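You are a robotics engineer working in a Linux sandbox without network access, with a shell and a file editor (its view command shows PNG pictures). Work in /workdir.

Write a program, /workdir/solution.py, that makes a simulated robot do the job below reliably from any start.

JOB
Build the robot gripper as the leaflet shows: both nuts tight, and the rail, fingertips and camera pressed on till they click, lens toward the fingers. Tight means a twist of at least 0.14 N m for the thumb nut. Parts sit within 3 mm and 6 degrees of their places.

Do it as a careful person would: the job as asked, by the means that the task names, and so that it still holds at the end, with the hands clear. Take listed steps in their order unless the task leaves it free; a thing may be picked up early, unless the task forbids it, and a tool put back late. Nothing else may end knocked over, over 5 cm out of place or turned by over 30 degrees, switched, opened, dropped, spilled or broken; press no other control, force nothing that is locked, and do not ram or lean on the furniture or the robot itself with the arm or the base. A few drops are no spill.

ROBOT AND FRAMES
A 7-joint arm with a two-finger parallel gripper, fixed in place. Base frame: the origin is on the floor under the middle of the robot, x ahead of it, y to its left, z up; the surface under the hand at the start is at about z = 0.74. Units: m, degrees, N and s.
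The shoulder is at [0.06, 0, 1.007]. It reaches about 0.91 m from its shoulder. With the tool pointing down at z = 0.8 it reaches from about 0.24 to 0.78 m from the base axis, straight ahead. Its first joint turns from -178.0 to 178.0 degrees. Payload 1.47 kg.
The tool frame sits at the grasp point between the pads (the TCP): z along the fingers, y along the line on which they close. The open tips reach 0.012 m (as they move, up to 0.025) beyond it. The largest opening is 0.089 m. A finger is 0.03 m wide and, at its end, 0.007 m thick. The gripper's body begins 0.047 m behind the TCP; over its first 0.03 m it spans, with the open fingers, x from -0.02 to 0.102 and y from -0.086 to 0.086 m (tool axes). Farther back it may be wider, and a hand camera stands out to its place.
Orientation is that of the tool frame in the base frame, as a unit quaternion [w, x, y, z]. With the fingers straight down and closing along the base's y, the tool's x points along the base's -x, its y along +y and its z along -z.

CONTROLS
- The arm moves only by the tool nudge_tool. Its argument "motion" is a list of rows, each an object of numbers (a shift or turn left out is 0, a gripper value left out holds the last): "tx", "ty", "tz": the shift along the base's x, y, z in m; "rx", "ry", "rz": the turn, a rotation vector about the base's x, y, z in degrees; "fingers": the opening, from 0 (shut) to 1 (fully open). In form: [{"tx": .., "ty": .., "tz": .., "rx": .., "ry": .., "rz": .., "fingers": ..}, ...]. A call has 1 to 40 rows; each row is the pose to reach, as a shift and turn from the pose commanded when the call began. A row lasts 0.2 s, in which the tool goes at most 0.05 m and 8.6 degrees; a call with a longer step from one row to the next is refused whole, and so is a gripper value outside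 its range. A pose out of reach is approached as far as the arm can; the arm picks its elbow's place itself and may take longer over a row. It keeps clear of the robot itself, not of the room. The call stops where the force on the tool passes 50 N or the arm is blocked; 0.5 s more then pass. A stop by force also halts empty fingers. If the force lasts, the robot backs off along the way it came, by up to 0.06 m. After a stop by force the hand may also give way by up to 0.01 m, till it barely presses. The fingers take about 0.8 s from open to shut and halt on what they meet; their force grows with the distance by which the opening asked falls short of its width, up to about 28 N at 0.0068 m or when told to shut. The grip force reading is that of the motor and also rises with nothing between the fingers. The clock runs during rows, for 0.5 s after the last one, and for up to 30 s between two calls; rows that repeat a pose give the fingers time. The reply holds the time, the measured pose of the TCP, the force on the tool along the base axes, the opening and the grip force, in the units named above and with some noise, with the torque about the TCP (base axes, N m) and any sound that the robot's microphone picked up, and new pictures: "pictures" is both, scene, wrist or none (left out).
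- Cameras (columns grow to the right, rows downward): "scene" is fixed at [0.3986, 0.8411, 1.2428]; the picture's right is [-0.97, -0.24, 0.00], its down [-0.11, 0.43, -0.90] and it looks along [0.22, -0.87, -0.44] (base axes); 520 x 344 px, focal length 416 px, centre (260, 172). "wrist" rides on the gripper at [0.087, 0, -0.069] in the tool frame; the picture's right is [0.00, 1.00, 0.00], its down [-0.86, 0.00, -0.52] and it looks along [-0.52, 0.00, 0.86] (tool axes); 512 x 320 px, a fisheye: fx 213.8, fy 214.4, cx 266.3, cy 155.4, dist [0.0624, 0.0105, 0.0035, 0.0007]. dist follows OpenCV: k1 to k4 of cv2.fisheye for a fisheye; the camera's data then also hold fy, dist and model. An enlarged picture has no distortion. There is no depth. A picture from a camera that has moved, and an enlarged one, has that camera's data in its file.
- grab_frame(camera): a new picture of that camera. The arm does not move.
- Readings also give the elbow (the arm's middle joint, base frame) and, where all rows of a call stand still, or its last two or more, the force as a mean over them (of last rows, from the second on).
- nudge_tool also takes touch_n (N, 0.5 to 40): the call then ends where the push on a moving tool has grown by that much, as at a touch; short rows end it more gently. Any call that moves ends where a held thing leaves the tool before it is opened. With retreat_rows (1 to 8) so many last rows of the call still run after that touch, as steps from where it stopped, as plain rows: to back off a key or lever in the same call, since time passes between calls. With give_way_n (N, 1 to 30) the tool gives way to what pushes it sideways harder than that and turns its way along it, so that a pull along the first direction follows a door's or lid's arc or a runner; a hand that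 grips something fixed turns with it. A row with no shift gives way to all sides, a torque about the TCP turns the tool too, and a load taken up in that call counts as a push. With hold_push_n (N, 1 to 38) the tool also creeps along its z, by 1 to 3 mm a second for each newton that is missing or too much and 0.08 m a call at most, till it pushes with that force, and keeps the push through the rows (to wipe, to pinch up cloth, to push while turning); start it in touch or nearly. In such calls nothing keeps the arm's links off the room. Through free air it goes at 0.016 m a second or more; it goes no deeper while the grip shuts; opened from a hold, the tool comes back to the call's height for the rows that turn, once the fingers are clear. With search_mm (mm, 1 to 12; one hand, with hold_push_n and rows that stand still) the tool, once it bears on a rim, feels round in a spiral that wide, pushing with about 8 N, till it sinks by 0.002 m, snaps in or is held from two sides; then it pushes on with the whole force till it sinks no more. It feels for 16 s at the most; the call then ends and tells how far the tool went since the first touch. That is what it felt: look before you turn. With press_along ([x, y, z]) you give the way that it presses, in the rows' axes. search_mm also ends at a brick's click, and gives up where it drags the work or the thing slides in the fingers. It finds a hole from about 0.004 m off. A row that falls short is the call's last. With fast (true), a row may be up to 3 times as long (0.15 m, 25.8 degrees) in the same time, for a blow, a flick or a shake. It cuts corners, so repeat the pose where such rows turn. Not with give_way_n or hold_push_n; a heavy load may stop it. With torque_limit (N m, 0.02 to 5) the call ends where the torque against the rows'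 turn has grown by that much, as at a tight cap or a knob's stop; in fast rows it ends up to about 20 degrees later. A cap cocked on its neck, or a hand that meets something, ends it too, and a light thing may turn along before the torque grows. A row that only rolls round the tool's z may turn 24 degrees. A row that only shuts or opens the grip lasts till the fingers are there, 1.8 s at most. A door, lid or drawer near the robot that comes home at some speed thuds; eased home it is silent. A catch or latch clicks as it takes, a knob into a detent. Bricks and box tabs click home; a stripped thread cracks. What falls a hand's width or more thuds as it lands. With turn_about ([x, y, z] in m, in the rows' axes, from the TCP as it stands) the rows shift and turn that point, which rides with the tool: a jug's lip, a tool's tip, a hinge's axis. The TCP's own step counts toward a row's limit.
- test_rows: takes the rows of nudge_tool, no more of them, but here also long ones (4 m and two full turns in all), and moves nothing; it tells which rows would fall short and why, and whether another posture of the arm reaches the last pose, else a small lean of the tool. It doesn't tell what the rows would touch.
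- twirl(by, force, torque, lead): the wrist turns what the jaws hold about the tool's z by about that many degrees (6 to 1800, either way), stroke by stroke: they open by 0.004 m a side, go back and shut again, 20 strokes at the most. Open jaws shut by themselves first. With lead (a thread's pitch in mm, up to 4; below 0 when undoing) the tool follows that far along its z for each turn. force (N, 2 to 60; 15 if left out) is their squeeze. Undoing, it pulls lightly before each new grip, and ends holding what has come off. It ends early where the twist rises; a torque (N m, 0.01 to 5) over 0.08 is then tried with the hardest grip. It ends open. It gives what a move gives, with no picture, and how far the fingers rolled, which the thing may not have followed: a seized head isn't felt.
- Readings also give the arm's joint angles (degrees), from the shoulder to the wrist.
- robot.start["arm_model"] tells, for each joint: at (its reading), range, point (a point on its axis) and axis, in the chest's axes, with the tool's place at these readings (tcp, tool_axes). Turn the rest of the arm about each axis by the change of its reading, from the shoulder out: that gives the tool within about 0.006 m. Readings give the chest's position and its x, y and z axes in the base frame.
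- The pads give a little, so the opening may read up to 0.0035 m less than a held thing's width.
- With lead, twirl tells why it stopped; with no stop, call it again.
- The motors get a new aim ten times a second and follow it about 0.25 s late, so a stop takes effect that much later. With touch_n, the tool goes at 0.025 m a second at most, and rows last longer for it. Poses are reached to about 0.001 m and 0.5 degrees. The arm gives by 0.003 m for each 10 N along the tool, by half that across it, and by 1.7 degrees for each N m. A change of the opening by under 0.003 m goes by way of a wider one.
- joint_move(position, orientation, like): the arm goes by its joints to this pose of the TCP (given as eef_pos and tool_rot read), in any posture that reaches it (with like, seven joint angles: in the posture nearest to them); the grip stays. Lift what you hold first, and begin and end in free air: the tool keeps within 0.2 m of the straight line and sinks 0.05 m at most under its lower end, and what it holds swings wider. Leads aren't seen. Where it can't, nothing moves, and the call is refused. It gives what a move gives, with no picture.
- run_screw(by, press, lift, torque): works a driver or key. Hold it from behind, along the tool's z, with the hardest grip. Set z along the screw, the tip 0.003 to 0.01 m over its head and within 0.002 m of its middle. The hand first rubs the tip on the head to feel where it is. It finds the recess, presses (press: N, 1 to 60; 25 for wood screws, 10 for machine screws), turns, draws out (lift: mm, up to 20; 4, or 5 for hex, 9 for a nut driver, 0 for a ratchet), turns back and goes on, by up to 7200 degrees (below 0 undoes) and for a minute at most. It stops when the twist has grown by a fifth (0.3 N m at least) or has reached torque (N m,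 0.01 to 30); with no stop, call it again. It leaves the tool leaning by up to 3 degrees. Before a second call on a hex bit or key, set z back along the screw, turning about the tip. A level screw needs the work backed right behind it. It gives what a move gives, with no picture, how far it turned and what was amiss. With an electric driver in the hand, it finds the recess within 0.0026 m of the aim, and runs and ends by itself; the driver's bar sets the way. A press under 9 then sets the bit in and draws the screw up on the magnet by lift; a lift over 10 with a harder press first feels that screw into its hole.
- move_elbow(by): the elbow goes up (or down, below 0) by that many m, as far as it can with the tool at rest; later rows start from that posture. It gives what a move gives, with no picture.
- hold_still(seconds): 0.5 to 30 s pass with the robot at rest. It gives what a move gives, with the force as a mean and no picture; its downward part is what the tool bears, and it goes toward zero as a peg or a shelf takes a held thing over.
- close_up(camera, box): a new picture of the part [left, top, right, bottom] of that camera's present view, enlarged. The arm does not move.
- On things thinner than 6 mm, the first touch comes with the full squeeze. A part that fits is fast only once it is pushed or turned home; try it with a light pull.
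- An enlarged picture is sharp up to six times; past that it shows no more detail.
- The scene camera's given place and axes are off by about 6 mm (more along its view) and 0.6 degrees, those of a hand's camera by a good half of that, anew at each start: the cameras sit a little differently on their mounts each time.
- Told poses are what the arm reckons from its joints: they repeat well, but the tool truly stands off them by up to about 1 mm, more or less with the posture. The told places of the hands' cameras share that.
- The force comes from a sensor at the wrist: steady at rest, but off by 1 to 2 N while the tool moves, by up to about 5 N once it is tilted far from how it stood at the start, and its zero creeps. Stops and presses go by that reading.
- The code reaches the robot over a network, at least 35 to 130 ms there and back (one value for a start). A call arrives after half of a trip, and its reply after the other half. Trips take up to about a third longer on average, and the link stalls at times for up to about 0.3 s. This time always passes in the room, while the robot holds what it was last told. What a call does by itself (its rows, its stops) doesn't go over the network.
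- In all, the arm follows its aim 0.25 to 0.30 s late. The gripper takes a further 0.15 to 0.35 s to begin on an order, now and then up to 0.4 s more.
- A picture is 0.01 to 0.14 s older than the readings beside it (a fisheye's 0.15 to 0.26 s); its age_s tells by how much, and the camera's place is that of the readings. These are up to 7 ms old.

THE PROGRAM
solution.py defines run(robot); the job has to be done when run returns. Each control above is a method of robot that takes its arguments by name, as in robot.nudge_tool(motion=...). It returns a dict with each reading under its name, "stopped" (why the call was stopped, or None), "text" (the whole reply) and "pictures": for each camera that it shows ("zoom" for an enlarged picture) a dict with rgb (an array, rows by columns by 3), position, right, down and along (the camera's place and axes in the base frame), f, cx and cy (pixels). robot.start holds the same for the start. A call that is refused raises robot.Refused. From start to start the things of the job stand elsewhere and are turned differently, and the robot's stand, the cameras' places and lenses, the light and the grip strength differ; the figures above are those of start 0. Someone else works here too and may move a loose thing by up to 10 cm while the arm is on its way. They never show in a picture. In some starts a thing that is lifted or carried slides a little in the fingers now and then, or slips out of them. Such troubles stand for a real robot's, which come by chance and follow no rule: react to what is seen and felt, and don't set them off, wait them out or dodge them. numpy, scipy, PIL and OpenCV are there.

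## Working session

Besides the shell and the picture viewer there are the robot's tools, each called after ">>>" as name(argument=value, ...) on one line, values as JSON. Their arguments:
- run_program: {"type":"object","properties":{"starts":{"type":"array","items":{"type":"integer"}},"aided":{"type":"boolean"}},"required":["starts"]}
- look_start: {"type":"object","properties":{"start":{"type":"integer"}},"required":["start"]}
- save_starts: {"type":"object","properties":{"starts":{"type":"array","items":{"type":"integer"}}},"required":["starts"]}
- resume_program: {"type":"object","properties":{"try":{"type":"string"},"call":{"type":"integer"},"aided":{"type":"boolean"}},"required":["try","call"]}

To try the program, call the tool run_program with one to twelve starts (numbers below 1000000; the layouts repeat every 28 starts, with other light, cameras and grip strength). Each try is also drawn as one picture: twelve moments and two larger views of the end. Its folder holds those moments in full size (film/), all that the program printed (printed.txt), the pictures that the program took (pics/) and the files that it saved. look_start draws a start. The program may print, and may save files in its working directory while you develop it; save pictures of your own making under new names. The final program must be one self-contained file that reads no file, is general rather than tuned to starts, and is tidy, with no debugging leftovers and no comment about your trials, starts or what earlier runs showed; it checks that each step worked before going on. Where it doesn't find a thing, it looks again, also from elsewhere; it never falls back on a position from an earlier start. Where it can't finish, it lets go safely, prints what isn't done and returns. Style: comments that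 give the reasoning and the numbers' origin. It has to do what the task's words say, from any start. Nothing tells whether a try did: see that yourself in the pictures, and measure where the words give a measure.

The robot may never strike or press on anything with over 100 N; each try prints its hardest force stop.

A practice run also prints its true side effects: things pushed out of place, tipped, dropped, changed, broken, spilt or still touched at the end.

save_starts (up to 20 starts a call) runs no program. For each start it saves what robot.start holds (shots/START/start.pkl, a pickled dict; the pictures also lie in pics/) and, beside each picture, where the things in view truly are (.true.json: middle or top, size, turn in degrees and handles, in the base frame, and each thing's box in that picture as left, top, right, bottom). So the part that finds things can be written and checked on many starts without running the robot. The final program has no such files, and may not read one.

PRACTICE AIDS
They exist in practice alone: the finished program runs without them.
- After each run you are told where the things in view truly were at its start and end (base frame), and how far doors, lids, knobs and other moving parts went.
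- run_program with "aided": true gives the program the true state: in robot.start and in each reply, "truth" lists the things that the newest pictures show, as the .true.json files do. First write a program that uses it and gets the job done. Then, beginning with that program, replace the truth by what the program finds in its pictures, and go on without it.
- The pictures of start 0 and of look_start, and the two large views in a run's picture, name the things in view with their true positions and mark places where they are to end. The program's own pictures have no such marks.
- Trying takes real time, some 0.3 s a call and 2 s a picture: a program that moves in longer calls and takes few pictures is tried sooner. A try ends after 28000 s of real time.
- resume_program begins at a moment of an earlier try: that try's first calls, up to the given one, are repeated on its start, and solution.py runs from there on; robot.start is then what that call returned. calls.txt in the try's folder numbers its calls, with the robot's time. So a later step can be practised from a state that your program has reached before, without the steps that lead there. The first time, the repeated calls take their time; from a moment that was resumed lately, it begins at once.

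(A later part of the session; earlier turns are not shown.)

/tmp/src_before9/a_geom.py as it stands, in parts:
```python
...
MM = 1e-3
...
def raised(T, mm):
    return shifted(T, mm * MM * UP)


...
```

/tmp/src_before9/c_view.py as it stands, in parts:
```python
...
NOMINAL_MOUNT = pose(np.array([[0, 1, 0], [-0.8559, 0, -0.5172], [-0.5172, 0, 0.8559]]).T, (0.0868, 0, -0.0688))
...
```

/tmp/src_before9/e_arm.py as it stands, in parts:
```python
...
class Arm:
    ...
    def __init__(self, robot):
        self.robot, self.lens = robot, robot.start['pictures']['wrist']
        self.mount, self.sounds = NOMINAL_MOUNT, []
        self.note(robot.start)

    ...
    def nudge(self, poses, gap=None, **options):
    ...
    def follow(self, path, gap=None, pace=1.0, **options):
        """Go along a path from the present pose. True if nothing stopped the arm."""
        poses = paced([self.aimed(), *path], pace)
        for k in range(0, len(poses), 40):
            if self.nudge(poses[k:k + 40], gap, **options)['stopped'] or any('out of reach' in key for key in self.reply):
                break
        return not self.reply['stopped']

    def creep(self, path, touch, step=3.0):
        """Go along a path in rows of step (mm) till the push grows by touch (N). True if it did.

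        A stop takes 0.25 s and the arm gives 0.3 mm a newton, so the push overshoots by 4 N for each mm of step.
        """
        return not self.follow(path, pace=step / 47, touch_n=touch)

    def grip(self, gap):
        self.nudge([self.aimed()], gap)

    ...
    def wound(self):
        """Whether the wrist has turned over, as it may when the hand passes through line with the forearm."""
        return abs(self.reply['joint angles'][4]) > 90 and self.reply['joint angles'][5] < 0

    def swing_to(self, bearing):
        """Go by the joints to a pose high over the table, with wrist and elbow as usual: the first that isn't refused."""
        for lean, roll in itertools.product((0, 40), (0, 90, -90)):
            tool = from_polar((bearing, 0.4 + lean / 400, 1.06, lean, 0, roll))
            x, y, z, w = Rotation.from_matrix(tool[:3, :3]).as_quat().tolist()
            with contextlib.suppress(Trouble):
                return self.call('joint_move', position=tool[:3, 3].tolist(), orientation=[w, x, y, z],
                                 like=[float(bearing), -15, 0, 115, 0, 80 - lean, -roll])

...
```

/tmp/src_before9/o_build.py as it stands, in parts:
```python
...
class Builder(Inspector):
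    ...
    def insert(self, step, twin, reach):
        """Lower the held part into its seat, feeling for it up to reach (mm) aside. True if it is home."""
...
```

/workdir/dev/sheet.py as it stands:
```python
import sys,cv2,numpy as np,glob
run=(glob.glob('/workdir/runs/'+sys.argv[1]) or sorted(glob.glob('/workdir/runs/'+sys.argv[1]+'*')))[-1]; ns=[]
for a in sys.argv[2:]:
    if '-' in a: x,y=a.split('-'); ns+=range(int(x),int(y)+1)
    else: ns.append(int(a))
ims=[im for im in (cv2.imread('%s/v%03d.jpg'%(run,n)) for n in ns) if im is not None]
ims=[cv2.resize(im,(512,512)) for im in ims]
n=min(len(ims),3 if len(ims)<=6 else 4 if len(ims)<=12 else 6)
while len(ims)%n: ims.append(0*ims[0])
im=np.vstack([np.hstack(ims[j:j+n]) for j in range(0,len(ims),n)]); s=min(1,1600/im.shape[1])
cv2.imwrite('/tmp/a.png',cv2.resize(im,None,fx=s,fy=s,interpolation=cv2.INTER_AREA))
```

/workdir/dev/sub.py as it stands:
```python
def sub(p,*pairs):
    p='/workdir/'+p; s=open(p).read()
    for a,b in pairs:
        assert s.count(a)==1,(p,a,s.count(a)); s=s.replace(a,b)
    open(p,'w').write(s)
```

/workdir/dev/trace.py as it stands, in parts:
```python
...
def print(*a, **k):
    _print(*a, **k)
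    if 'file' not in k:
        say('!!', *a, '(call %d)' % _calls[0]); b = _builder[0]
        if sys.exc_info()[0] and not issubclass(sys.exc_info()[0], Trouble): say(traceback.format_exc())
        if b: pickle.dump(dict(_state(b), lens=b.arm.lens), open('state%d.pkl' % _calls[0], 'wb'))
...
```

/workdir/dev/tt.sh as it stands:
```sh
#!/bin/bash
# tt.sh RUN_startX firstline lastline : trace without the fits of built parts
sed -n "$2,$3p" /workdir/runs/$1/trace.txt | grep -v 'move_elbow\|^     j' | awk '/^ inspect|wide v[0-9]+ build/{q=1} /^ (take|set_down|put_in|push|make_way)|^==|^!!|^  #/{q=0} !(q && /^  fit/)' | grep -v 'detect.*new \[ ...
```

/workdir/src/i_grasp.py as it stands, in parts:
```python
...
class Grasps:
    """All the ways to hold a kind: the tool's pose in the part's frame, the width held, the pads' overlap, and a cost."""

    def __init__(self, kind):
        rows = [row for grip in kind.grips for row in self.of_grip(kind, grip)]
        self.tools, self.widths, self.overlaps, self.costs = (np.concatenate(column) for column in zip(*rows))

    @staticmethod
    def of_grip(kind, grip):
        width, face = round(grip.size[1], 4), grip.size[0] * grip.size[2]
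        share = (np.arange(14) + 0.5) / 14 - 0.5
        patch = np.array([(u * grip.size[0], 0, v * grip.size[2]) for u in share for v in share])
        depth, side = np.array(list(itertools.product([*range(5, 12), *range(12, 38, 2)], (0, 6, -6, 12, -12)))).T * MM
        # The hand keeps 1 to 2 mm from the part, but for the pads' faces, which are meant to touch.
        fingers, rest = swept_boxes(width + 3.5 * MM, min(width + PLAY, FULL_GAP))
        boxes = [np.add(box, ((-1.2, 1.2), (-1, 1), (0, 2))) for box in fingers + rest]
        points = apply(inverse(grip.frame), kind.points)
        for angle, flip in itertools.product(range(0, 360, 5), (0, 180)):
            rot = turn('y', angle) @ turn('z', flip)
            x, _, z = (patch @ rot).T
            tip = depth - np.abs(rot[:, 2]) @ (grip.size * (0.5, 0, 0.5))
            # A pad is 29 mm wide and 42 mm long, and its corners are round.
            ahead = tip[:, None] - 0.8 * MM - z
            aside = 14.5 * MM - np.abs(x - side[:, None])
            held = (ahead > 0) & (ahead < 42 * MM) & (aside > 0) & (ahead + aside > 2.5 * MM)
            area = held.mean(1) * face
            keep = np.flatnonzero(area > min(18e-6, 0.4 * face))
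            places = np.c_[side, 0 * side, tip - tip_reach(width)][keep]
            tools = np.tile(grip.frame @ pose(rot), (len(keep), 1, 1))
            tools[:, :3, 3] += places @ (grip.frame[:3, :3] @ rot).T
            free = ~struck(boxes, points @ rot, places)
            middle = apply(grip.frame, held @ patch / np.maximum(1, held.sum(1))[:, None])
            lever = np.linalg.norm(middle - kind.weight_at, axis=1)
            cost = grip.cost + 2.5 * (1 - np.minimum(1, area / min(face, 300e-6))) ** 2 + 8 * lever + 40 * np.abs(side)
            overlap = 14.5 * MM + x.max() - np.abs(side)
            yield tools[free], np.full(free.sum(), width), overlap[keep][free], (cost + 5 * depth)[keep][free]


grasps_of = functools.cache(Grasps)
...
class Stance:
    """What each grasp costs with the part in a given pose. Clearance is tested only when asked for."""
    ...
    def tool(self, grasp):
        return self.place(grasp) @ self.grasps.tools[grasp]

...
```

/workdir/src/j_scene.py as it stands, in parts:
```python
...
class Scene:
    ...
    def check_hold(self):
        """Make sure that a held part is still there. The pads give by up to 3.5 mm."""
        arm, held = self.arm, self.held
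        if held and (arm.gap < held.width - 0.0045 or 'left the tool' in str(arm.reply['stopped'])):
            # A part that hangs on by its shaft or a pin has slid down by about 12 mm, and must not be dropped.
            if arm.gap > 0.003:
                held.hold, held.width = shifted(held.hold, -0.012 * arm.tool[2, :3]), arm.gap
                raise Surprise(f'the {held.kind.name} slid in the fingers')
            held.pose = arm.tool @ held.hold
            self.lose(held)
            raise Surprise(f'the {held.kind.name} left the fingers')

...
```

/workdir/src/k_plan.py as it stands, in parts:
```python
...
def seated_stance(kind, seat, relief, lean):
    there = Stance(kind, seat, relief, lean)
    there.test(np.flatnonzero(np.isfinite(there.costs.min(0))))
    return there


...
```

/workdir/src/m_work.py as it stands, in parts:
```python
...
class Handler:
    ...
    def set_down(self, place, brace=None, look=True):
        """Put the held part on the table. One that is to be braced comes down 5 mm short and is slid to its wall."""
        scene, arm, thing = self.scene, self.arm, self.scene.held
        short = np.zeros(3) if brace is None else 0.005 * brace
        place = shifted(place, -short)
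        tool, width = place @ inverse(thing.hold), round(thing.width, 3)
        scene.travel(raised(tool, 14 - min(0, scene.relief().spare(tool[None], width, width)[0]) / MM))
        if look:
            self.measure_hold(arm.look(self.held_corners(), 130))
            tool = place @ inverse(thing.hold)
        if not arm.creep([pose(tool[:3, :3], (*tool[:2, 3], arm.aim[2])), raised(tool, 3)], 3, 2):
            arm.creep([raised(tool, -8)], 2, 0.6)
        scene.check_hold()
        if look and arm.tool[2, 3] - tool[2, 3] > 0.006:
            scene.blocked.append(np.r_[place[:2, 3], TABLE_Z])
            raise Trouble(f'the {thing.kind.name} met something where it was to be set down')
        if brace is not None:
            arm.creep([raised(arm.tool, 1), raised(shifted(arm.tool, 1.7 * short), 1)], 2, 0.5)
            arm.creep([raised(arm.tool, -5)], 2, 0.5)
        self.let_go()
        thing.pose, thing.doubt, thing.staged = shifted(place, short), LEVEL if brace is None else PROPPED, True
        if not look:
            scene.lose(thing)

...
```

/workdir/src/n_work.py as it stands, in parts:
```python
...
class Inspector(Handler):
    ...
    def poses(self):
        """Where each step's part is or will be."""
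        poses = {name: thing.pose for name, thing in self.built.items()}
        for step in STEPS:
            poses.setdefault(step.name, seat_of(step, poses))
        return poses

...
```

```bash
cd /workdir && cat > dev/jj.py <<'EOF'
import re,sys
L=open(f'/workdir/runs/{sys.argv[1]}/trace.txt').read().split('\n'); a,b=int(sys.argv[2]),int(sys.argv[3])
for i,l in enumerate(L):
    m=re.match(r'  #(\d+) t\d+ (.*?) -> .* z([\d.]+) F',l)
    if m and a<=int(m[1])<=b:
        j=re.match(r'     j (\[.*?\])',L[i+1])
        if j or 'elbow' in l or 'joint_move' in l or len(sys.argv)>4: print(m[1],re.sub(' +',' ',m[2])[:44],'z'+m[3],j[1] if j else '', 'OUT' if 'out of reach' in l else '')
EOF
python dev/jj.py 022_start73 128 372 | awk 'NR<=75'; grep -n "elbow" runs/022_start73/trace.txt | sed -n 12,22p | cut -c1-200
```

```text
128 11r d[127.6 118.4 -57.2] f0.48  z807.1 [65.0, 48.9, -53.2, 110.2, -59.6, 1.5, 113.5] 
130 14r d[ 40.5 -13.7 -35.5] touch_n=4 z770.8 [55.8, 56.6, -48.2, 100.7, -55.9, 0.9, 111.5] 
131 1r d[0. 0. 0.] f0.00  z771.0 [55.9, 56.6, -48.3, 100.7, -55.8, 0.9, 111.6] 
132 move_elbow by=0.2 z771.0  
167 move_elbow by=0.2 z841.9  
175 move_elbow by=0.2 z804.4  
189 move_elbow by=0.2 z853.0  
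213 move_elbow by=0.2 z877.3  
248 11r d[-211.2 -40.1 -72.7] f0.19  z801.4 [-14.9, -8.8, -1.1, 171.4, 100.5, 49.8, -159.1] 
250 14r d[ 29.1 34.4 -31.6] touch_n=4 z769.6 [-9.9, 5.3, 3.7, 164.0, 115.0, 49.7, -167.8] 
251 1r d[0. 0. 0.] f0.00  z769.7 [-9.9, 5.3, 3.7, 164.0, 115.0, 49.7, -167.8] 
260 move_elbow by=0.2 z861.0  
266 move_elbow by=0.2 z827.9  
274 move_elbow by=0.2 z916.3  
279 move_elbow by=0.2 z769.8  
286 move_elbow by=0.2 z804.7  
291 move_elbow by=0.2 z771.4  
293 move_elbow by=0.2 z853.6  
296 move_elbow by=0.2 z978.5  
299 move_elbow by=0.2 z858.8  
302 move_elbow by=0.2 z857.9  
305 move_elbow by=0.2 z859.2  
308 move_elbow by=0.2 z858.2  
311 move_elbow by=0.2 z968.8  
316 move_elbow by=0.2 z770.0  
325 move_elbow by=0.2 z861.4  
331 move_elbow by=0.2 z828.5  
339 move_elbow by=0.2 z916.6  
344 move_elbow by=0.2 z781.2  
353 move_elbow by=0.2 z952.6  
354 10r d[ 109.7 -219.6 -123.3] f0.28  z829.3 [-157.1, -43.6, 131.3, 109.3, 119.9, 37.6, -110.1] 
356 14r d[ 42.6 -0.8 -35.7] touch_n=4 z793.4 [-158.8, -55.9, 130.8, 99.0, 124.7, 40.6, -106.3] 
357 1r d[0. 0. 0.] f0.00  z793.5 [-158.8, -55.9, 130.7, 99.0, 124.8, 40.6, -106.3] 
358 6r d[ 0.2 0.1 15.1] touch_n=15 z808.3 [-157.8, -54.3, 129.6, 99.8, 122.8, 40.6, -104.7] 
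359 move_elbow by=0.2 z808.1 [-170.7, -46.1, 147.3, 97.9, 117.7, 30.1, -112.3] 
366 move_elbow by=0.2 z800.5  
367 13r d[ 313.1 -125.4 12.1] f0.40  z813.3 [-175.6, -77.0, 119.3, 59.1, 109.7, 58.5, -82.7] 
369 14r d[ 37.5 10.5 -39.1] touch_n=4 z789.9 [-175.2, -97.7, 86.8, 51.4, 139.9, 68.3, -70.9] OUT
370 1r d[0. 0. 0.] f0.40  z790.2 [-175.2, -97.6, 86.9, 51.5, 139.9, 68.3, -71.0] 
371 3r d[-23.9 -6.4 24.9]  z815.2 [-169.6, -95.2, 87.4, 63.7, 138.8, 74.5, -74.5] 
372 move_elbow by=0.2 z815.3 [-174.6, -76.5, 118.7, 60.9, 110.8, 58.7, -83.8] 
268:  #189 t813 move_elbow by=0.2 -> went[-0.1  0.  -0.4] z853.0 F[-0.8  0.1  0. ] gap55.4
308:  #213 t854 move_elbow by=0.2 -> went[ 0.1  0.1 -0.3] z877.3 F[-0.6  0.2  0. ] gap39.3
388:  #260 t947 move_elbow by=0.2 -> went[-0.1  0.2  0. ] z861.0 F[-0.7  0.4  0.4] gap17.2
395:  #266 t959 move_elbow by=0.2 -> went[0.3 0.3 0.3] z827.9 F[-0.6  0.5 -0.1] gap20.1
412:  #274 t976 move_elbow by=0.2 -> went[ 0.   0.1 -0.4] z916.3 F[-0.7  0.7  0.4] gap29.0
418:  #279 t985 move_elbow by=0.2 -> went[0. 0. 0.] z769.8 F[-0.6  0.5  0.1] gap7.9
428:  #286 t998 move_elbow by=0.2 -> went[0.5 0.  0.3] z804.7 F[-0.6  0.4  0.1] gap17.2
434:  #291 t1007 move_elbow by=0.2 -> went[-0.2  0.1 -0.1] z771.4 F[-0.5  0.7  0.2] gap7.9
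437:  #293 t1011 move_elbow by=0.2 -> went[ 0.2 -1.  -0.3] z853.6 F[-0.6  0.4  0.1] gap0.0
440:  #296 t1015 move_elbow by=0.2 -> went[0.1 0.3 0.5] z978.5 F[-0.9  0.7  0. ] gap88.4
442:  #299 t1019 move_elbow by=0.2 -> went[-0.2  0.3  0.2] z858.8 F[-0.4  0.6  0.2] gap88.4
```

```bash
cd /workdir && grep -c 'out of reach' runs/02[02]_*/trace.txt | tr '\n' ' '; echo; grep -h 'out of reach' runs/02[02]_*/trace.txt | grep -v 'joint 1 at' | sed -E 's/ +/ /g; s/->.*can.:/ /' | cut -c1-200 | head -20; echo; W=200 dev/tt.sh 022_start73 196 265
```

```text
runs/020_start14/trace.txt:0 runs/020_start16/trace.txt:0 runs/020_start18/trace.txt:0 runs/020_start20/trace.txt:0 runs/020_start21/trace.txt:0 runs/020_start24/trace.txt:0 runs/020_start25/trace.txt:0 runs/020_start6/trace.txt:0 runs/022_start59/trace.txt:0 runs/022_start65/trace.txt:0 runs/022_start66/trace.txt:0 runs/022_start68/trace.txt:0 runs/022_start69/trace.txt:0 runs/022_start70/trace.txt:0 runs/022_start71/trace.txt:0 runs/022_start73/trace.txt:15 runs/022_start75/trace.txt:0 runs/022_start77/trace.txt:0 runs/022_start78/trace.txt:0 runs/022_start83/trace.txt:0 

== rail try 0 (call 150) cpu 73
 take rail cost4.6 w47 lean10 tcp[70.17 0 28.01]
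 #151 t734 10r d[149.8 257.2 -30.5] f0.63 -> went[150.4 257.1 -30.7] z821.8 F[-0.2 0.4 0] gap56.4
 wide v54 rail: share 0.82 n235 d[0.4 0.3 0] r[0 0 -0.1]
 #153 t738 14r d[9.5 2.9 -54.1] touch_n=4 -> went[9.2 2.5 -53.4] z768.4 F[-0.6 0.4 0.2] gap56.4
 #154 t739 1r d[0 0 0] f0.00 -> went[-0.1 0 -0.3] z768.1 F[-2 -0.6 1.3] gap46.9
 put_in rail 
 #155 t743 16r d[-164.3 -329.9 71] -> went[-164.5 -329.6 70.6] z838.7 F[-0.9 0.4 -2.2] gap46.9
 wide v55 build: share 0.78 n240 d[0.1 -1.2 -0.5] r[0 0 0.5]
 wide v55 rail: share 0.97 n247 d[-1 0.2 -0.9] r[0.1 0 0]
 #157 t744 2r d[-0.2 1.2 -3.9] -> went[0.6 1.4 -4] z834.7 F[-0.4 0.2 -2.1] gap46.9
 #158 t747 16r d[-0.1 0 -18.9] touch_n=4 -> went[-0.3 -0.3 -4.3] z830.4 F[-0.5 0.5 -1.1] gap46.9 STOP row 8: touch
 #159 t752 3r d[0 0 0] push=12 search_mm=3 -> went[-0.3 -1.6 -25.9] z804.5 F[-0.4 -0.4 -0.9] gap46.9 STOP row 3: SANK {'since': [-0.0009, -0.0014, -0.0249]}
 #160 t754 21r d[0 0 -12] touch_n=8 -> went[0 -0.1 0] z804.5 F[-0.5 -0.3 -1.7] gap46.9 STOP row 7: touch
 #161 t757 21r d[0 0 -12] touch_n=12 -> went[0.7 -0.6 0.1] z804.6 F[-1 -0.6 -1.3] gap46.9 STOP row 12: touch
 #162 t761 21r d[0 0 -12] touch_n=16 -> went[0.1 0.1 0] z804.6 F[-1.1 0 -1.2] gap46.9 STOP row 14: touch
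 #163 t766 21r d[0 0 -12] touch_n=20 -> went[1.4 -0.5 -4.6] z800.0 F[-4.2 -1.4 13.9] gap46.9
 #164 t769 15r d[0 0 42.2] touch_n=20 -> went[-1.4 0.7 34.6] z834.6 F[-0.7 0 -2.3] gap46.9
 #165 t770 3r d[0 0 7.6] touch_n=20 -> went[-0.4 0.4 7.1] z841.7 F[-1 0.3 -2.5] gap46.9
 wide v56 build: share 0.78 n234 d[-1 1 -0.6] r[0 0 -0.7]
 wide v56 rail: share 0.50 n122 d[0.3 -0.1 -4] r[-0.2 4.6 -0.1]
!! At the rail: the rail does not sit in the fingers as it should. (call 166)
 put_aside 
 set_down 
 #168 t775 13r d[-195.3 288.7 -59.9] -> went[-195.1 288.9 -60] z781.9 F[-0.4 0.2 -2] gap46.9
 fit v57 rail: share 0.16 n41 d[0.3 0.2 -0] r[0 1.2 0.2]
 wide v57 rail: share 0.65 n156 d[0.1 -0.4 -2.3] r[-0.3 12.8 0.2]
 #170 t784 40r d[3 1.1 -5.1] touch_n=3 -> went[2.2 0.7 -5.3] z776.6 F[-0.6 0.1 -2.2] gap46.9
 #171 t786 4r d[0.2 0.1 -7.9] touch_n=3 -> went[0.7 0.4 -6.8] z769.8 F[-1.1 0.2 -1] gap46.9
 #172 t787 19r d[0 0 -11.2] touch_n=2 -> went[0.1 0.1 -0.3] z769.5 F[-0.6 0.3 -2.4] gap46.9 STOP row 3: touch
 #173 t788 1r d[0 0 0] f0.63 -> went[0.1 0 0.1] z769.6 F[-0.7 0.5 0] gap55.4
 #174 t789 3r d[1.7 0.8 35] -> went[1.5 0.3 35] z804.6 F[-0.7 0.2 0.2] gap55.4
 inspect all
 #176 t792 9r d[166.4 -215.7 83] f1.00 -> went[166.4 -215.7 82.7] z887.1 F[-0.7 0.3 -0.3] gap88.4
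 wide v58 build: share 0.87 n745 d[0.9 -0.3 -0.4] r[0 0 0.2]
== rail try 1 (call 177) cpu 76
 take rail cost-0.6 w47 lean0 tcp[0 0 24.73]
 #178 t796 9r d[-111.4 248.3 -67.6] f0.63 -> went[-111.3 248.6 -67.6] z819.5 F[-0.5 0.2 0] gap56.4
 wide v59 rail: share 0.89 n330 d[0.1 -0.5 0] r[0 0 0.4]
 #180 t799 14r d[-0.3 0.3 -54.9] touch_n=4 -> went[-0.4 0.4 -54.6] z764.9 F[-0.4 0.5 0.2] gap56.4
 #181 t801 1r d[0 0 0] f0.00 -> went[-0.2 -0.1 -0.1] z764.8 F[-0.3 0.5 0.1] gap46.9
 put_in rail 
 #182 t804 13r d[140.7 -252.6 71] -> went[141 -253 71] z835.8 F[-0.6 0.5 -2.2] gap46.9
 wide v60 build: share 0.81 n252 d[-0.4 0.2 -0.2] r[0 0 0.6]
 wide v60 rail: share 0.95 n322 d[-0.1 0.1 0.1] r[-0.1 -0.1 0.1]
 #184 t806 1r d[0.1 0.4 -3.9] -> went[-0.3 0.5 -4.1] z831.7 F[-0.2 0.2 -2.1] gap46.9
 #185 t809 16r d[0.1 0 -19] touch_n=4 -> went[0.9 0.3 -14.7] z817.0 F[0.6 0 -2.3] gap46.9 STOP row 15: touch {'heard': 'snap'}
 #186 t810 1r d[0 0 0] f0.63 -> went[0.2 -0.2 1.2] z818.2 F[-0.5 0.2 -0.1] gap55.4
 #187 t812 3r d[0.2 0.2 35.9] -> went[0 0.4 35.2] z853.4 F[-0.4 0.1 0] gap55.4
 inspect rail
 wide v61 build: share 0.73 n482 d[-0.1 0.5 -0.4] r[0 0 0]
```

```bash
cd /workdir && python - <<'EOF'
import sys; sys.path.insert(0,'dev')
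from sub import sub
sub('src/i_grasp.py',('''    """All the ways to hold a kind: the tool's pose in the part's frame, the width held, the pads' overlap, and a cost."""
''','''    """All the ways to hold a kind.

    Each has the tool's pose in the part's frame, the width held, the pads' overlap, how far aside of the upright
    part's weight they hold, and a cost.
    """
'''),('''        self.tools, self.widths, self.overlaps, self.costs = (np.concatenate(column) for column in zip(*rows))
''','''        self.tools, self.widths, self.overlaps, self.levers, self.costs = map(np.concatenate, zip(*rows))
'''),('''            lever = np.linalg.norm(middle - kind.weight_at, axis=1)
            cost = grip.cost + 2.5 * (1 - np.minimum(1, area / min(face, 300e-6))) ** 2 + 8 * lever + 40 * np.abs(side)
            overlap = 14.5 * MM + x.max() - np.abs(side)
            yield tools[free], np.full(free.sum(), width), overlap[keep][free], (cost + 5 * depth)[keep][free]
''','''            lever = middle - kind.weight_at
            cost = grip.cost + 2.5 * (1 - np.minimum(1, area / min(face, 300e-6))) ** 2
            cost += 8 * np.linalg.norm(lever, axis=1) + 40 * np.abs(side) + 5 * depth
            columns = (14.5 * MM + x.max() - np.abs(side), np.linalg.norm(lever[:, :2], axis=1), cost)
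            yield tools[free], np.full(free.sum(), width), *(column[keep][free] for column in columns)
'''))
sub('src/k_plan.py',('''    there = Stance(kind, seat, relief, lean)
''','''    """The grasps for putting a part in. One that is held far from its middle would swivel in the pads when pressed."""
    there = Stance(kind, seat, relief, lean, only=grasps_of(kind).levers < 0.03)
'''))
sub('src/e_arm.py',('''        self.mount, self.sounds = NOMINAL_MOUNT, []
''','''        self.mount, self.sounds, self.fell_short = NOMINAL_MOUNT, [], False
'''),('''            if self.nudge(poses[k:k + 40], gap, **options)['stopped'] or any('out of reach' in key for key in self.reply):
                break
''','''            reply = self.nudge(poses[k:k + 40], gap, **options)
            self.fell_short = any('out of reach' in key for key in reply)
            self.cramped |= self.fell_short
            if reply['stopped'] or self.fell_short:
                break
'''))
sub('src/e_arm.py',('''            self.fell_short = any('out of reach' in key for key in reply)
            self.cramped |= self.fell_short
            if reply['stopped'] or self.fell_short:
                break
''','''            short = any('out of reach' in key for key in reply)
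            self.fell_short |= short
            if reply['stopped'] or short:
                break
'''),('''        """Whether the wrist has turned over, as it may when the hand passes through line with the forearm."""
        return abs(self.reply['joint angles'][4]) > 90 and self.reply['joint angles'][5] < 0
''','''        """Whether the arm's posture costs it reach.

        The wrist may turn over when the hand passes through line with the forearm, and the shoulder when the upper arm
        passes through upright. Either then works near a joint's end.
        """
        _, _, third, _, fifth, sixth, _ = self.reply['joint angles']
        return self.fell_short or abs(third) > 100 or (abs(fifth) > 90 and sixth < 0)
'''),('''        for lean, roll in itertools.product((0, 40), (0, 90, -90)):
''','''        self.fell_short = False
        for lean, roll in itertools.product((0, 40), (0, 90, -90)):
'''))
EOF
grep -n '^==\|^!!' runs/022_start71/trace.txt | sed -n 1,30p
```

```text
9:== housing  try 0 (call 16) cpu 6
13:!! At the housing: the housing is not where it was. (call 18)
26:== housing  try 1 (call 31) cpu 23
45:== first nut  try 0 (call 42) cpu 25
78:== second nut  try 0 (call 60) cpu 29
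111:== servo  try 0 (call 78) cpu 31
126:== servo  try 1 (call 89) cpu 32
136:!! At the servo: the servo left the fingers. (call 96)
151:== servo  try 2 (call 110) cpu 42
160:!! At the servo: the servo slid in the fingers. (call 115)
166:!! While setting a part down: the arm was stopped in row 21: the force on the tool passed its limit at 50 N (the readings are from after the stop); the commanded pose is now the measured one. (call 117)
190:== servo  try 3 (call 138) cpu 53
209:== servo  try 4 (call 148) cpu 55
229:== rail  try 0 (call 160) cpu 58
249:== crank  try 0 (call 172) cpu 60
268:== first slider  try 0 (call 183) cpu 61
288:== second slider  try 0 (call 195) cpu 63
309:== first link  try 0 (call 208) cpu 64
329:== second link  try 0 (call 219) cpu 65
349:== first finger  try 0 (call 230) cpu 66
372:== second finger  try 0 (call 241) cpu 68
387:== second finger  try 1 (call 252) cpu 69
409:== first fingertip  try 0 (call 265) cpu 71
429:== second fingertip  try 0 (call 277) cpu 74
449:== post  try 0 (call 289) cpu 76
466:== post  try 1 (call 302) cpu 77
489:== camera  try 0 (call 317) cpu 80
555:!! The gripper is built. (call 333)
```

```bash
cd /workdir && W=220 dev/tt.sh 022_start71 111 209; ls runs/022_start71/film
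```

```text
== servo try 0 (call 78) cpu 31
 take servo cost6.6 w34 lean20 tcp[10.95 0 49.88]
 #80 t457 21r d[202.1 363.9 16.7] f0.48 -> went[203 364 16] z840.9 F[0.5 -0.2 0.5] gap42.7
 wide v30 servo: share 0.84 n102 d[-0.5 -1.7 0] r[0 0 -0.2]
 #82 t461 14r d[20.2 2.3 -51.5] touch_n=4 -> went[20 1.8 -51.3] z789.6 F[0.4 0 0.2] gap43.2
 #83 t463 1r d[0 0 0] f0.00 -> went[0 0.2 0.6] z790.2 F[0.7 -0.2 0.7] gap34.1
 set_down 
 #84 t466 11r d[-196.4 -223.3 14.3] -> went[-197.1 -223.1 14.1] z804.3 F[0.4 0 -0.5] gap34.1
 fit v31 servo: share 0.98 n115 d[-0.6 0 -0.2] r[0 -0.1 -0.1]
 wide v31 servo: share 0.98 n111 d[-0.2 0 -0.6] r[0 -0.3 -0.1]
 #86 t468 6r d[0.5 0.4 -11] touch_n=3 -> went[1.2 0.9 -11.1] z793.2 F[0.7 0.4 -0.4] gap34.1
 #87 t470 19r d[-0.1 -0.1 -11] touch_n=2 -> went[0.4 -0.2 -2.9] z790.3 F[0.3 0.1 0.3] gap34.1 STOP row 8: touch
 #88 t471 1r d[0 0 0] f0.48 -> went[-0.8 -0.5 0.1] z790.4 F[0.4 0.1 0.5] gap43.2
 #89 t472 3r d[-9.1 -8.8 33] -> went[-9 -8.8 32.8] z823.2 F[0.5 0.3 0.2] gap43.2
== servo try 1 (call 89) cpu 32
 take servo cost-0.7 w34 lean0 tcp[0 0 56.22]
 #91 t477 6r d[15.8 16 28.1] f0.48 -> went[15.7 16 28.5] z851.6 F[0.3 0 0.4] gap43.2
 wide v32 servo: share 1.00 n189 d[0 -0.5 0] r[0 0 -0]
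 #93 t480 14r d[-0.3 -0.4 -55.1] touch_n=4 -> went[-0.2 0 -56] z795.6 F[0.5 -0.1 0.7] gap43.2
 #94 t482 1r d[0 0 0] f0.00 -> went[0.1 -0.1 0.3] z795.9 F[0.6 -0.1 0.7] gap34.1
 put_in servo 
 #96 t486 10r d[-95.3 -148.8 61] -> went[-64.9 -116.5 67.6] z863.5 F[1.5 -2.2 0.8] gap0.0 STOP row 8: the held thing left the tool
!! At the servo: the servo left the fingers. (call 96)
 #97 t488 7r d[-34.9 -23.2 114.5] f1.00 -> went[-34.1 -19.2 114.9] z978.4 F[0.3 0.1 0.4] gap88.8
 #98 t489 1r d[-0.8 -4 -0.4] f1.00 -> went[-0.1 -3.8 0.1] z978.5 F[0.5 0.4 0.4] gap88.8
 detect(1 scans): new ['servo r0.54 z757 up[0 1 -0]']; missing []
 #100 t492 12r d[116 22.4 -99.2] f1.00 -> went[115.3 21.8 -100.3] z878.2 F[0.4 -0.2 0.6] gap88.8
 #102 t500 32r d[-34.1 36 0.2] f1.00 -> went[-33.8 35.8 0.4] z878.6 F[0.3 -0.1 0.3] gap88.8
 #105 t506 23r d[69.7 -1.4 0.1] f1.00 -> went[69 -1.3 0.5] z879.4 F[0.4 0.2 0.6] gap88.8
 #107 t509 12r d[-33.9 35.9 -0.1] f1.00 -> went[-33.4 35.5 -0.6] z878.8 F[0.2 -0.3 0.7] gap88.8
 examine servo reach 0.04 v34-37: share 0.91 at [597.16 57.27 757] up [0 1 0] flat
 inspect all
 #109 t521 21r d[-113.6 -71.7 -15] f1.00 -> went[-113.5 -71.5 -14.2] z864.6 F[0.1 0.1 0.3] gap88.8
 wide v38 build: share 0.93 n755 d[-0.7 -0.4 -0.2] r[0 0 0.1]
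== servo try 2 (call 110) cpu 42
 take servo cost12.4 w28 lean35 tcp[0 -26.42 38.3]
 #111 t525 8r d[135.2 -0.3 -35.6] f0.42 -> went[135.5 -0.2 -36] z828.6 F[0.3 0.2 -0.1] gap36.7
 wide v39 servo: share 0.99 n171 d[0.3 0 -0] r[0 0 -0.2]
 #113 t528 14r d[-16.3 26.7 -45.1] touch_n=4 -> went[-16.9 26.4 -45.2] z783.4 F[0.2 0 0.4] gap36.7
 #114 t530 1r d[0 0 0] f0.00 -> went[0.2 0.2 0] z783.4 F[0.3 0 0.3] gap28.1
 set_down 
 #115 t534 19r d[-68.8 99.6 8.9] -> went[-63.7 97.2 23.4] z806.8 F[-3 -6.9 33.6] gap6.0
!! At the servo: the servo slid in the fingers. (call 115)
 put_aside 
 set_down 
 #117 t540 21r d[31.7 16.3 -9.7] -> went[35 24.5 -0.2] z806.6 F[0.5 -0.2 1.4] gap6.0 STOP row 21: the force on the tool passed its limit at 50 N (the readings are from after the stop) {'stops so far': '1, the hardest at 
!! While setting a part down: the arm was stopped in row 21: the force on the tool passed its limit at 50 N (the readings are from after the stop); the commanded pose is now the measured one. (call 117)
 set_down 
 #118 t542 3r d[-3.3 -8.2 -9.5] -> went[-0.9 -3.1 -1] z805.6 F[1.8 3.9 14] gap6.0 {'stops so far': '1, the hardest at 50 N'}
 #119 t543 2r d[-2.4 -5.1 -8.5] -> went[-3.8 -8.9 -10.7] z794.9 F[1.2 1.1 11.9] gap6.0 {'stops so far': '1, the hardest at 50 N'}
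 #120 t546 12r d[-80.1 -24.6 265.1] -> went[-82.2 -25.4 258.1] z1053.0 F[0.3 -0.1 -0.4] gap6.0 {'stops so far': '1, the hardest at 50 N'}
 #121 t547 joint_move position=[0.44237796873602503, 0.1174184356279348, 1.06] orientation=[0.0, 0.9889249015572574, 0.14841677492779823, 0.0] like=[17.070374971361385, -15, 0, 115, 0, 80, 0] -> went[-46.2 -13.8 7.4] z10
 #122 t550 11r d[129.8 43 -263.3] -> went[130.3 42.8 -264] z796.4 F[0.4 0.6 0.1] gap6.0 {'stops so far': '1, the hardest at 50 N'}
 #123 t552 7r d[-0.1 0.1 -10.8] touch_n=3 -> went[0 -0.1 0] z796.4 F[0.3 0.2 0.5] gap6.0 STOP row 3: touch {'stops so far': '1, the hardest at 50 N'}
 #124 t553 1r d[0 0 0] f0.17 -> went[0 0 -0.1] z796.3 F[0.3 0.1 0.3] gap14.9 {'stops so far': '1, the hardest at 50 N'}
 #125 t554 3r d[10.2 17.4 28.6] -> went[9.9 17.4 29.1] z825.4 F[0.4 0 0.2] gap14.9 {'stops so far': '1, the hardest at 50 N'}
 #126 t557 12r d[-122.9 -47.8 152.9] f1.00 -> went[-122.9 -48 152.2] z977.6 F[0.5 -0.1 0.5] gap88.8 {'stops so far': '1, the hardest at 50 N'}
 detect(1 scans): new ['servo r0.50 z757 up[0 1 -0]']; missing []
 #128 t561 15r d[88.7 -43 -115.3] f1.00 -> went[89.1 -42.8 -115.6] z862.0 F[0.3 0.2 0] gap88.8 {'stops so far': '1, the hardest at 50 N'}
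 #130 t568 32r d[-34.3 35.8 0.1] f1.00 -> went[-35 36.4 0.1] z862.1 F[0.3 -0.1 0.4] gap88.8 {'stops so far': '1, the hardest at 50 N'}
 #133 t574 21r d[70.5 -2.1 0.4] f1.00 -> went[70.9 -2.1 0.3] z862.5 F[0.3 0.4 0.2] gap88.8 {'stops so far': '1, the hardest at 50 N'}
 #135 t577 9r d[-34.3 35.8 0] f1.00 -> went[-34.3 35.9 0.7] z863.2 F[0.4 -0.1 0] gap88.8 {'stops so far': '1, the hardest at 50 N'}
 examine servo reach 0.04 v41-44: share 0.88 at [549.54 122.05 757] up [0 1 0] flat
 inspect all
 #137 t590 21r d[-64.7 -135.9 1.2] f1.00 -> went[-64.7 -136.4 0.8] z864.0 F[0.7 0.2 0.1] gap88.8 {'stops so far': '1, the hardest at 50 N'}
 wide v45 build: share 0.94 n765 d[0.3 0 -0.3] r[0 0 -0.1]
== servo try 3 (call 138) cpu 53
 take servo cost12.1 w28 lean40 tcp[0 23.53 39.55]
 #139 t596 20r d[90.4 142 -41.3] f0.42 -> went[90.3 141.9 -41.7] z822.3 F[0.3 -0.1 0.6] gap37.2 {'stops so far': '1, the hardest at 50 N'}
 wide v46 servo: share 0.98 n134 d[-0.4 -0.6 -0] r[0 0 -0.2]
 #141 t600 14r d[-18.7 -30.3 -42] touch_n=4 -> went[-18.7 -29.7 -41.7] z780.6 F[0.3 0.4 0.5] gap37.2 {'stops so far': '1, the hardest at 50 N'}
 #142 t601 1r d[0 0 0] f0.00 -> went[0 0 0.1] z780.7 F[0.2 0.4 0.8] gap28.1 {'stops so far': '1, the hardest at 50 N'}
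 set_down 
 #143 t606 21r d[-39.9 13.1 13.3] -> went[-40.2 13.1 13.6] z794.3 F[0.6 0.1 -0.7] gap28.1 {'stops so far': '1, the hardest at 50 N'}
 fit v47 servo: share 1.00 n92 d[0.6 0 0.1] r[0.1 0.1 -0]
 wide v47 servo: share 0.99 n92 d[0.5 0 0.2] r[0.2 0.1 0]
 #145 t608 6r d[-0.4 0.1 -11.4] touch_n=3 -> went[0 0.6 -11.2] z783.1 F[0.3 -0.1 -0.1] gap28.1 {'stops so far': '1, the hardest at 50 N'}
 #146 t610 19r d[0 -0.1 -11.1] touch_n=2 -> went[0.2 -0.2 -2.7] z780.4 F[0.8 0 0.7] gap28.1 STOP row 8: touch {'stops so far': '1, the hardest at 50 N'}
 #147 t612 1r d[0 0 0] f0.42 -> went[0 -0.1 0] z780.4 F[0.4 -0.1 0.3] gap37.2 {'stops so far': '1, the hardest at 50 N'}
 #148 t613 3r d[-26.1 6.4 22.5] -> went[-26.3 6.3 22.4] z802.8 F[0.5 0 0.1] gap37.2 {'stops so far': '1, the hardest at 50 N'}
== servo try 4 (call 148) cpu 55
00_0s.png
01_16s.png
02_51s.png
03_81s.png
04_104s.png
05_238s.png
06_412s.png
07_500s.png
08_590s.png
09_695s.png
10_861s.png
11_985s.png
```

```bash
cd /workdir && python - <<'EOF'
import sys; sys.path.insert(0,'dev')
from sub import sub
sub('src/j_scene.py',('''            # A part that hangs on by its shaft or a pin has slid down by about 12 mm, and must not be dropped.
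''','''            # A part that hangs on by its shaft or a pin must not be dropped. It may have swung down by 40 mm.
'''),('-0.012 * arm.tool[2, :3]','-0.04 * arm.tool[2, :3]'))
sub('src/m_work.py',('''            arm.creep([raised(tool, -8)], 2, 0.6)
''','''            arm.creep([raised(tool, -8 if look else -50)], 2, 0.6)
'''))
EOF
grep -n '^==\|^!!' runs/022_start78/trace.txt | sed -n 10,60p
```

```text
278:== second link  try 0 (call 143) cpu 30
312:== first finger  try 0 (call 155) cpu 31
329:== first finger  try 1 (call 168) cpu 33
370:== second finger  try 0 (call 182) cpu 36
388:== second finger  try 1 (call 194) cpu 37
447:== first fingertip  try 0 (call 207) cpu 39
515:== second fingertip  try 0 (call 222) cpu 43
548:!! At the second fingertip: the fingertip does not sit in the fingers as it should. (call 228)
554:!! While setting a part down: the fingertip does not sit in the fingers as it should. (call 230)
710:!! At the second fingertip: not to be seen in place: second finger, second link, second slider. (call 255)
787:== second slider  try 1 (call 312) cpu 121
801:!! At the second slider: the slider does not sit in the fingers as it should. (call 320)
808:!! While setting a part down: the slider does not sit in the fingers as it should. (call 322)
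845:== second slider  try 2 (call 347) cpu 148
859:== second slider  try 3 (call 357) cpu 150
871:!! At the second slider: as the slider is held, the hand has no room at its seat. (call 363)
896:== second slider  try 4 (call 371) cpu 151
915:== second link  try 1 (call 382) cpu 152
920:!! At the second link: the link lies otherwise than it seemed. (call 384)
939:== second link  try 2 (call 387) cpu 163
963:== second link  try 3 (call 410) cpu 185
984:== second finger  try 2 (call 422) cpu 186
989:!! At the second finger: the finger is not where it was. (call 425)
1015:== second finger  try 3 (call 438) cpu 195
1055:== second fingertip  try 2 (call 449) cpu 197
1118:== post  try 0 (call 461) cpu 200
1159:== camera  try 0 (call 474) cpu 201
1254:!! The gripper is built. (call 488)
```

```bash
cd /workdir && W=220 dev/tt.sh 022_start78 370 560; sed -n 515,548p runs/022_start78/trace.txt | grep -v '^  #' | sed -E 's/ +/ /g' | cut -c1-120
```

```text
== second finger try 0 (call 182) cpu 36
 take finger cost15.5 w8 lean55 tcp[-13 19.8 92.32]
 #183 t654 21r d[-199.6 -35.8 -115] f0.19 -> went[-200.1 -35.9 -114.3] z801.7 F[0.4 -0.2 -0.8] gap17.2
 wide v52 finger: share 0.85 n186 d[0.5 -0.2 0] r[0 0 0.1]
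 #185 t658 14r d[36.3 26.1 -31.7] touch_n=4 -> went[36.9 26 -31.9] z769.8 F[0.4 -0.2 -0.4] gap17.2
 #186 t659 1r d[0 0 0] f0.00 -> went[0 0 0] z769.8 F[0.3 0 -0.8] gap8.0
 set_down 
 #187 t664 22r d[219.9 135 76.5] -> went[219.4 134.9 76.1] z845.9 F[0.8 1 0.4] gap8.0
 fit v53 finger: share 0.88 n115 d[-0.4 -0.2 -0.1] r[0 0.6 -0.7]
 wide v53 finger: share 0.95 n124 d[1.3 -0.3 -1.7] r[0.1 -0.8 -0.5]
 #189 t667 9r d[0.3 0.5 -11.4] touch_n=3 -> went[0.5 0.2 -12] z833.9 F[0.9 0.6 0] gap8.0
 #190 t668 18r d[0.1 0.1 -10.8] touch_n=2 -> went[0.3 0.2 -1] z832.9 F[1 0.8 1] gap8.0 STOP row 5: touch
 #191 t672 20r d[-8.5 0.1 1] touch_n=2 -> went[-5.2 0.4 0.6] z833.5 F[1.5 0.4 0.4] gap8.0 STOP row 16: touch
 #192 t674 11r d[0 0 -5] touch_n=2 -> went[-0.2 0.2 -0.7] z832.8 F[1 0.6 0.9] gap8.0 STOP row 4: touch
 #193 t675 1r d[0 0 0] f0.19 -> went[0 0 0] z832.8 F[0.8 0.4 0.4] gap17.2
 #194 t676 3r d[0.2 20.5 28.4] -> went[0.6 20.8 28.7] z861.5 F[0.9 0.6 0.6] gap17.2
== second finger try 1 (call 194) cpu 37
 take finger cost-0.5 w20 lean0 tcp[-5 0 69.19]
 #196 t682 16r d[7.4 -41.6 2.6] f0.32 -> went[7.2 -42 1.8] z863.3 F[0.2 0 -0.1] gap29.2
 wide v54 finger: share 0.92 n195 d[1 0.3 0] r[0 0 -0.3]
 #198 t686 14r d[1.1 0.4 -54.8] touch_n=4 -> went[1.4 0.2 -54.1] z809.2 F[0.2 0.4 0.2] gap29.2
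 #199 t687 1r d[0 0 0] f0.00 -> went[-0.1 -0.2 0] z809.2 F[0.1 0.4 0] gap20.0
 #200 t689 7r d[0 -0.4 19] touch_n=15 -> went[-0.1 0.6 18.9] z828.1 F[0.5 0.3 0.2] gap20.0
 put_in second finger 
 #201 t693 18r d[-54.4 27.9 79.7] -> went[-54.5 27.3 79.7] z907.8 F[0.1 0.5 0] gap20.0
 wide v55 build: share 0.72 n284 d[-0.5 0.7 -0.3] r[0 0 0.2]
 wide v55 finger: share 0.91 n140 d[-1.3 0.1 0.7] r[0.2 1.2 -0.2]
 #203 t695 2r d[0.6 1.3 -3.9] -> went[1.1 1.5 -3.9] z903.9 F[0.1 0.3 0] gap20.0
 peck second finger 
 #204 t701 30r d[-0.1 0 -27] touch_n=3 -> went[0.2 -0.6 -22.4] z881.5 F[0.2 0.8 0.6] gap20.0 STOP row 28: touch
 #205 t703 1r d[0 0 0] f0.33 -> went[0.1 0 0] z881.5 F[0.3 0.6 0] gap29.2
 #206 t704 3r d[-0.2 0.2 35] -> went[-0.6 0.8 34.7] z916.2 F[0.2 0.4 -0.2] gap29.2
 inspect second finger
 wide v56 build: share 0.62 n710 d[-0.8 -0.1 -0.3] r[0 0 -0.3]
== first fingertip try 0 (call 207) cpu 39
 take fingertip cost0.3 w18 lean0 tcp[0 0 40.7]
 #209 t711 14r d[-125.7 -420.5 -80.2] f0.30 -> went[-126.4 -421.3 -79.9] z836.0 F[0.4 0.1 -0.3] gap26.8
 wide v57 fingertip: share 1.00 n108 d[0.2 -0.5 -0] r[0 0 0.2]
 #211 t715 14r d[-0.2 0.6 -55.1] touch_n=4 -> went[0.3 1.5 -54.9] z781.1 F[0.1 0.2 0.1] gap26.8
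 #212 t716 1r d[0 0 0] f0.00 -> went[-0.1 0 -0.2] z780.9 F[0.2 0.4 0.5] gap17.6
 put_in first fingertip 
 #213 t719 13r d[119.9 298.2 165.2] -> went[120.2 298 165.7] z946.6 F[0.3 0.2 0.1] gap17.6
 wide v58 build: share 0.57 n411 d[1.5 0.7 0.9] r[0 0 -0.4]
 wide v58 fingertip: share 1.00 n52 d[-1.4 0.1 1.5] r[0 1.1 0.9]
 #215 t721 2r d[-0.1 -3 0.3] -> went[-0.6 -2.9 -0.1] z946.5 F[0.1 0.5 0.3] gap17.6
 wide v59 build: share 0.84 n630 d[0 0.2 0.4] r[0 0 0]
 wide v59 fingertip: share 1.00 n52 d[-0.8 -0.1 0.9] r[-0.2 0.7 0.3]
 #217 t722 1r d[0.3 0.1 -3.8] -> went[1 -0.5 -3.5] z943.0 F[0 0.3 0.4] gap17.6
 #218 t726 22r d[-0.1 0.1 -27.1] touch_n=4 -> went[0.3 0.3 -18.5] z924.5 F[0.3 0.1 0.5] gap17.6 STOP row 18: touch
 #219 t730 3r d[0 0 0] push=12 search_mm=3 -> went[0 0.6 -5.5] z919.0 F[-0.2 0.2 2] gap17.6 STOP row 3: SANK {'since': [-0.0001, 0.0004, -0.0049], 'heard': 'snap'}
 #220 t731 1r d[0 0 0] f0.30 -> went[0.9 0.5 -0.1] z918.9 F[0.6 0.5 0.1] gap26.8
 #221 t732 3r d[0.7 0.5 34.9] -> went[0.7 0.3 34.6] z953.5 F[0.4 0.3 0.2] gap26.8
 inspect first fingertip
 wide v60 build: share 0.71 n710 d[0.1 0.3 0] r[0 0 0]
== second fingertip try 0 (call 222) cpu 43
 take fingertip cost0.3 w18 lean0 tcp[0 0 40.7]
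 #223 t738 16r d[10.9 -383 -118.1] f0.30 -> went[10.7 -383.3 -118.9] z834.6 F[0.6 0.3 0] gap26.8
 wide v61 fingertip: share 1.00 n108 d[-0.9 0.9 0] r[0 0 2.7]
 #225 t741 14r d[-1.2 -0.5 -54.7] touch_n=4 -> went[-1.2 -0.7 -54.3] z780.3 F[0.4 0.1 0.4] gap26.8
 #226 t743 1r d[0 0 0] f0.00 -> went[-0.1 0 -0.1] z780.2 F[0.5 0.3 0.3] gap17.6
 put_in second fingertip 
 #227 t747 20r d[-4.2 495.5 164.1] -> went[-3.5 496.3 167.7] z947.9 F[0 0 4.5] gap17.6
 wide v62 build: share 0.60 n433 d[-0.7 0 0.3] r[0 0 0.1]
 wide v62 fingertip: share 0.50 n27 d[3.3 0.3 1.8] r[0 0.3 -0.1]
!! At the second fingertip: the fingertip does not sit in the fingers as it should. (call 228)
 put_aside 
 set_down 
 #229 t751 10r d[-140.6 -22.1 -153.7] -> went[-141.3 -22.5 -156.3] z791.6 F[-0.3 0.1 3.1] gap17.6 {'heard': 'pop'}
 fit v63 fingertip: share 0.34 n18 d[0.9 -0.4 -0] r[0.2 0.5 -0.2]
 wide v63 fingertip: share 0.44 n41 d[8.9 0.4 -6.8] r[0.5 0.2 0.5]
!! While setting a part down: the fingertip does not sit in the fingers as it should. (call 230)
 set_down 
 #231 t753 7r d[0.7 0.4 2.6] -> went[1 0.5 2.2] z793.8 F[0.5 0.4 0.2] gap17.6
 #232 t755 7r d[-0.1 0 -10.9] touch_n=3 -> went[-0.2 0 -2.2] z791.6 F[0.5 0.3 1.1] gap17.6 STOP row 4: touch
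 #233 t756 1r d[0 0 0] f0.30 -> went[-0.1 0 0] z791.6 F[0.5 0.2 0.4] gap26.8
 #234 t757 3r d[-0.3 0 35] -> went[-0.2 -0.2 35.5] z827.1 F[0.2 0.1 0.4] gap26.8
 #235 t759 7r d[-81.7 -8.7 151.3] f1.00 -> went[-82.3 -8.9 150.5] z977.6 F[0.3 0.4 0] gap88.4
== second fingertip try 0 (call 222) cpu 43
 take fingertip cost0.3 w18 lean0 tcp[-0. -0. 40.7]
 wide v61 fingertip: share 1.00 n108 d[-0.9 0.9 0. ] r[0. 0. 2.7]
 put_in second fingertip 
 wide v62 build: share 0.60 n433 d[-0.7 -0. 0.3] r[ 0. -0. 0.1]
 fit v62 foot: share 0.87 n27 d[ 0. 0.1 -0. ] r[ 0. -0. -0.2]
 fit v62 housing: share 0.00 n0 d[0. 0. 0.] r[0. 0. 0.]
 fit v62 housing: share 0.00 n0 d[0. 0. 0.] r[0. 0. 0.]
 fit v62 nut: share 0.00 n0 d[0. 0. 0.] r[0. 0. 0.]
 fit v62 nut: share 0.00 n0 d[0. 0. 0.] r[0. 0. 0.]
 fit v62 nut: share 0.00 n0 d[0. 0. 0.] r[0. 0. 0.]
 fit v62 nut: share 0.00 n0 d[0. 0. 0.] r[0. 0. 0.]
 fit v62 servo: share 0.87 n49 d[ 0.2 -0.1 0. ] r[-0.1 -0.2 -0.3]
 fit v62 rail: share 0.86 n77 d[ 0.2 -0.1 -0. ] r[ 0. -0. -0.1]
 fit v62 crank: share 0.78 n79 d[ 0. 0. -0.] r[ 0. -0. 0.1]
 fit v62 crank: share 0.79 n81 d[-0.3 0.3 -0. ] r[-0. -0. 0.8]
 fit v62 slider: share 0.96 n13 d[-0.1 -0.1 0. ] r[-0. 0. 0.1]
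 fit v62 slider: share 0.75 n81 d[0.3 0.4 0. ] r[-0. -0. 0.9]
 fit v62 slider: share 0.77 n94 d[ 0.7 -0.3 -0. ] r[-0. -0. 0.4]
 fit v62 link: share 0.83 n54 d[ 0.2 -0.1 -0. ] r[ 0. -0. 1.5]
 fit v62 link: share 0.92 n105 d[-0.4 -0.5 -0. ] r[ 0.1 -0. -0.8]
 fit v62 finger: share 0.00 n0 d[0. 0. 0.] r[0. 0. 0.]
 fit v62 finger: share 0.00 n0 d[0. 0. 0.] r[0. 0. 0.]
 fit v62 finger: share 0.66 n96 d[1.6 1.3 0. ] r[ 0.7 -0.6 0.2]
 fit v62 finger: share 0.66 n95 d[ 0.2 0. -0. ] r[-1.1 -1. 1.7]
 fit v62 fingertip: share 0.00 n0 d[0. 0. 0.] r[0. 0. 0.]
 fit v62 fingertip: share 0.00 n0 d[0. 0. 0.] r[0. 0. 0.]
 fit v62 fingertip: share 0.39 n19 d[ 1.3 0.2 -0.1] r[-0. 1.4 0. ]
 wide v62 fingertip: share 0.50 n27 d[3.3 0.3 1.8] r[-0. 0.3 -0.1]
!! At the second fingertip: the fingertip does not sit in the fingers as it should. (call 228)
```

```bash
cd /workdir && python dev/sheet.py 022_start78 58 59 60 61 62 63
```

```text
(no output)
```

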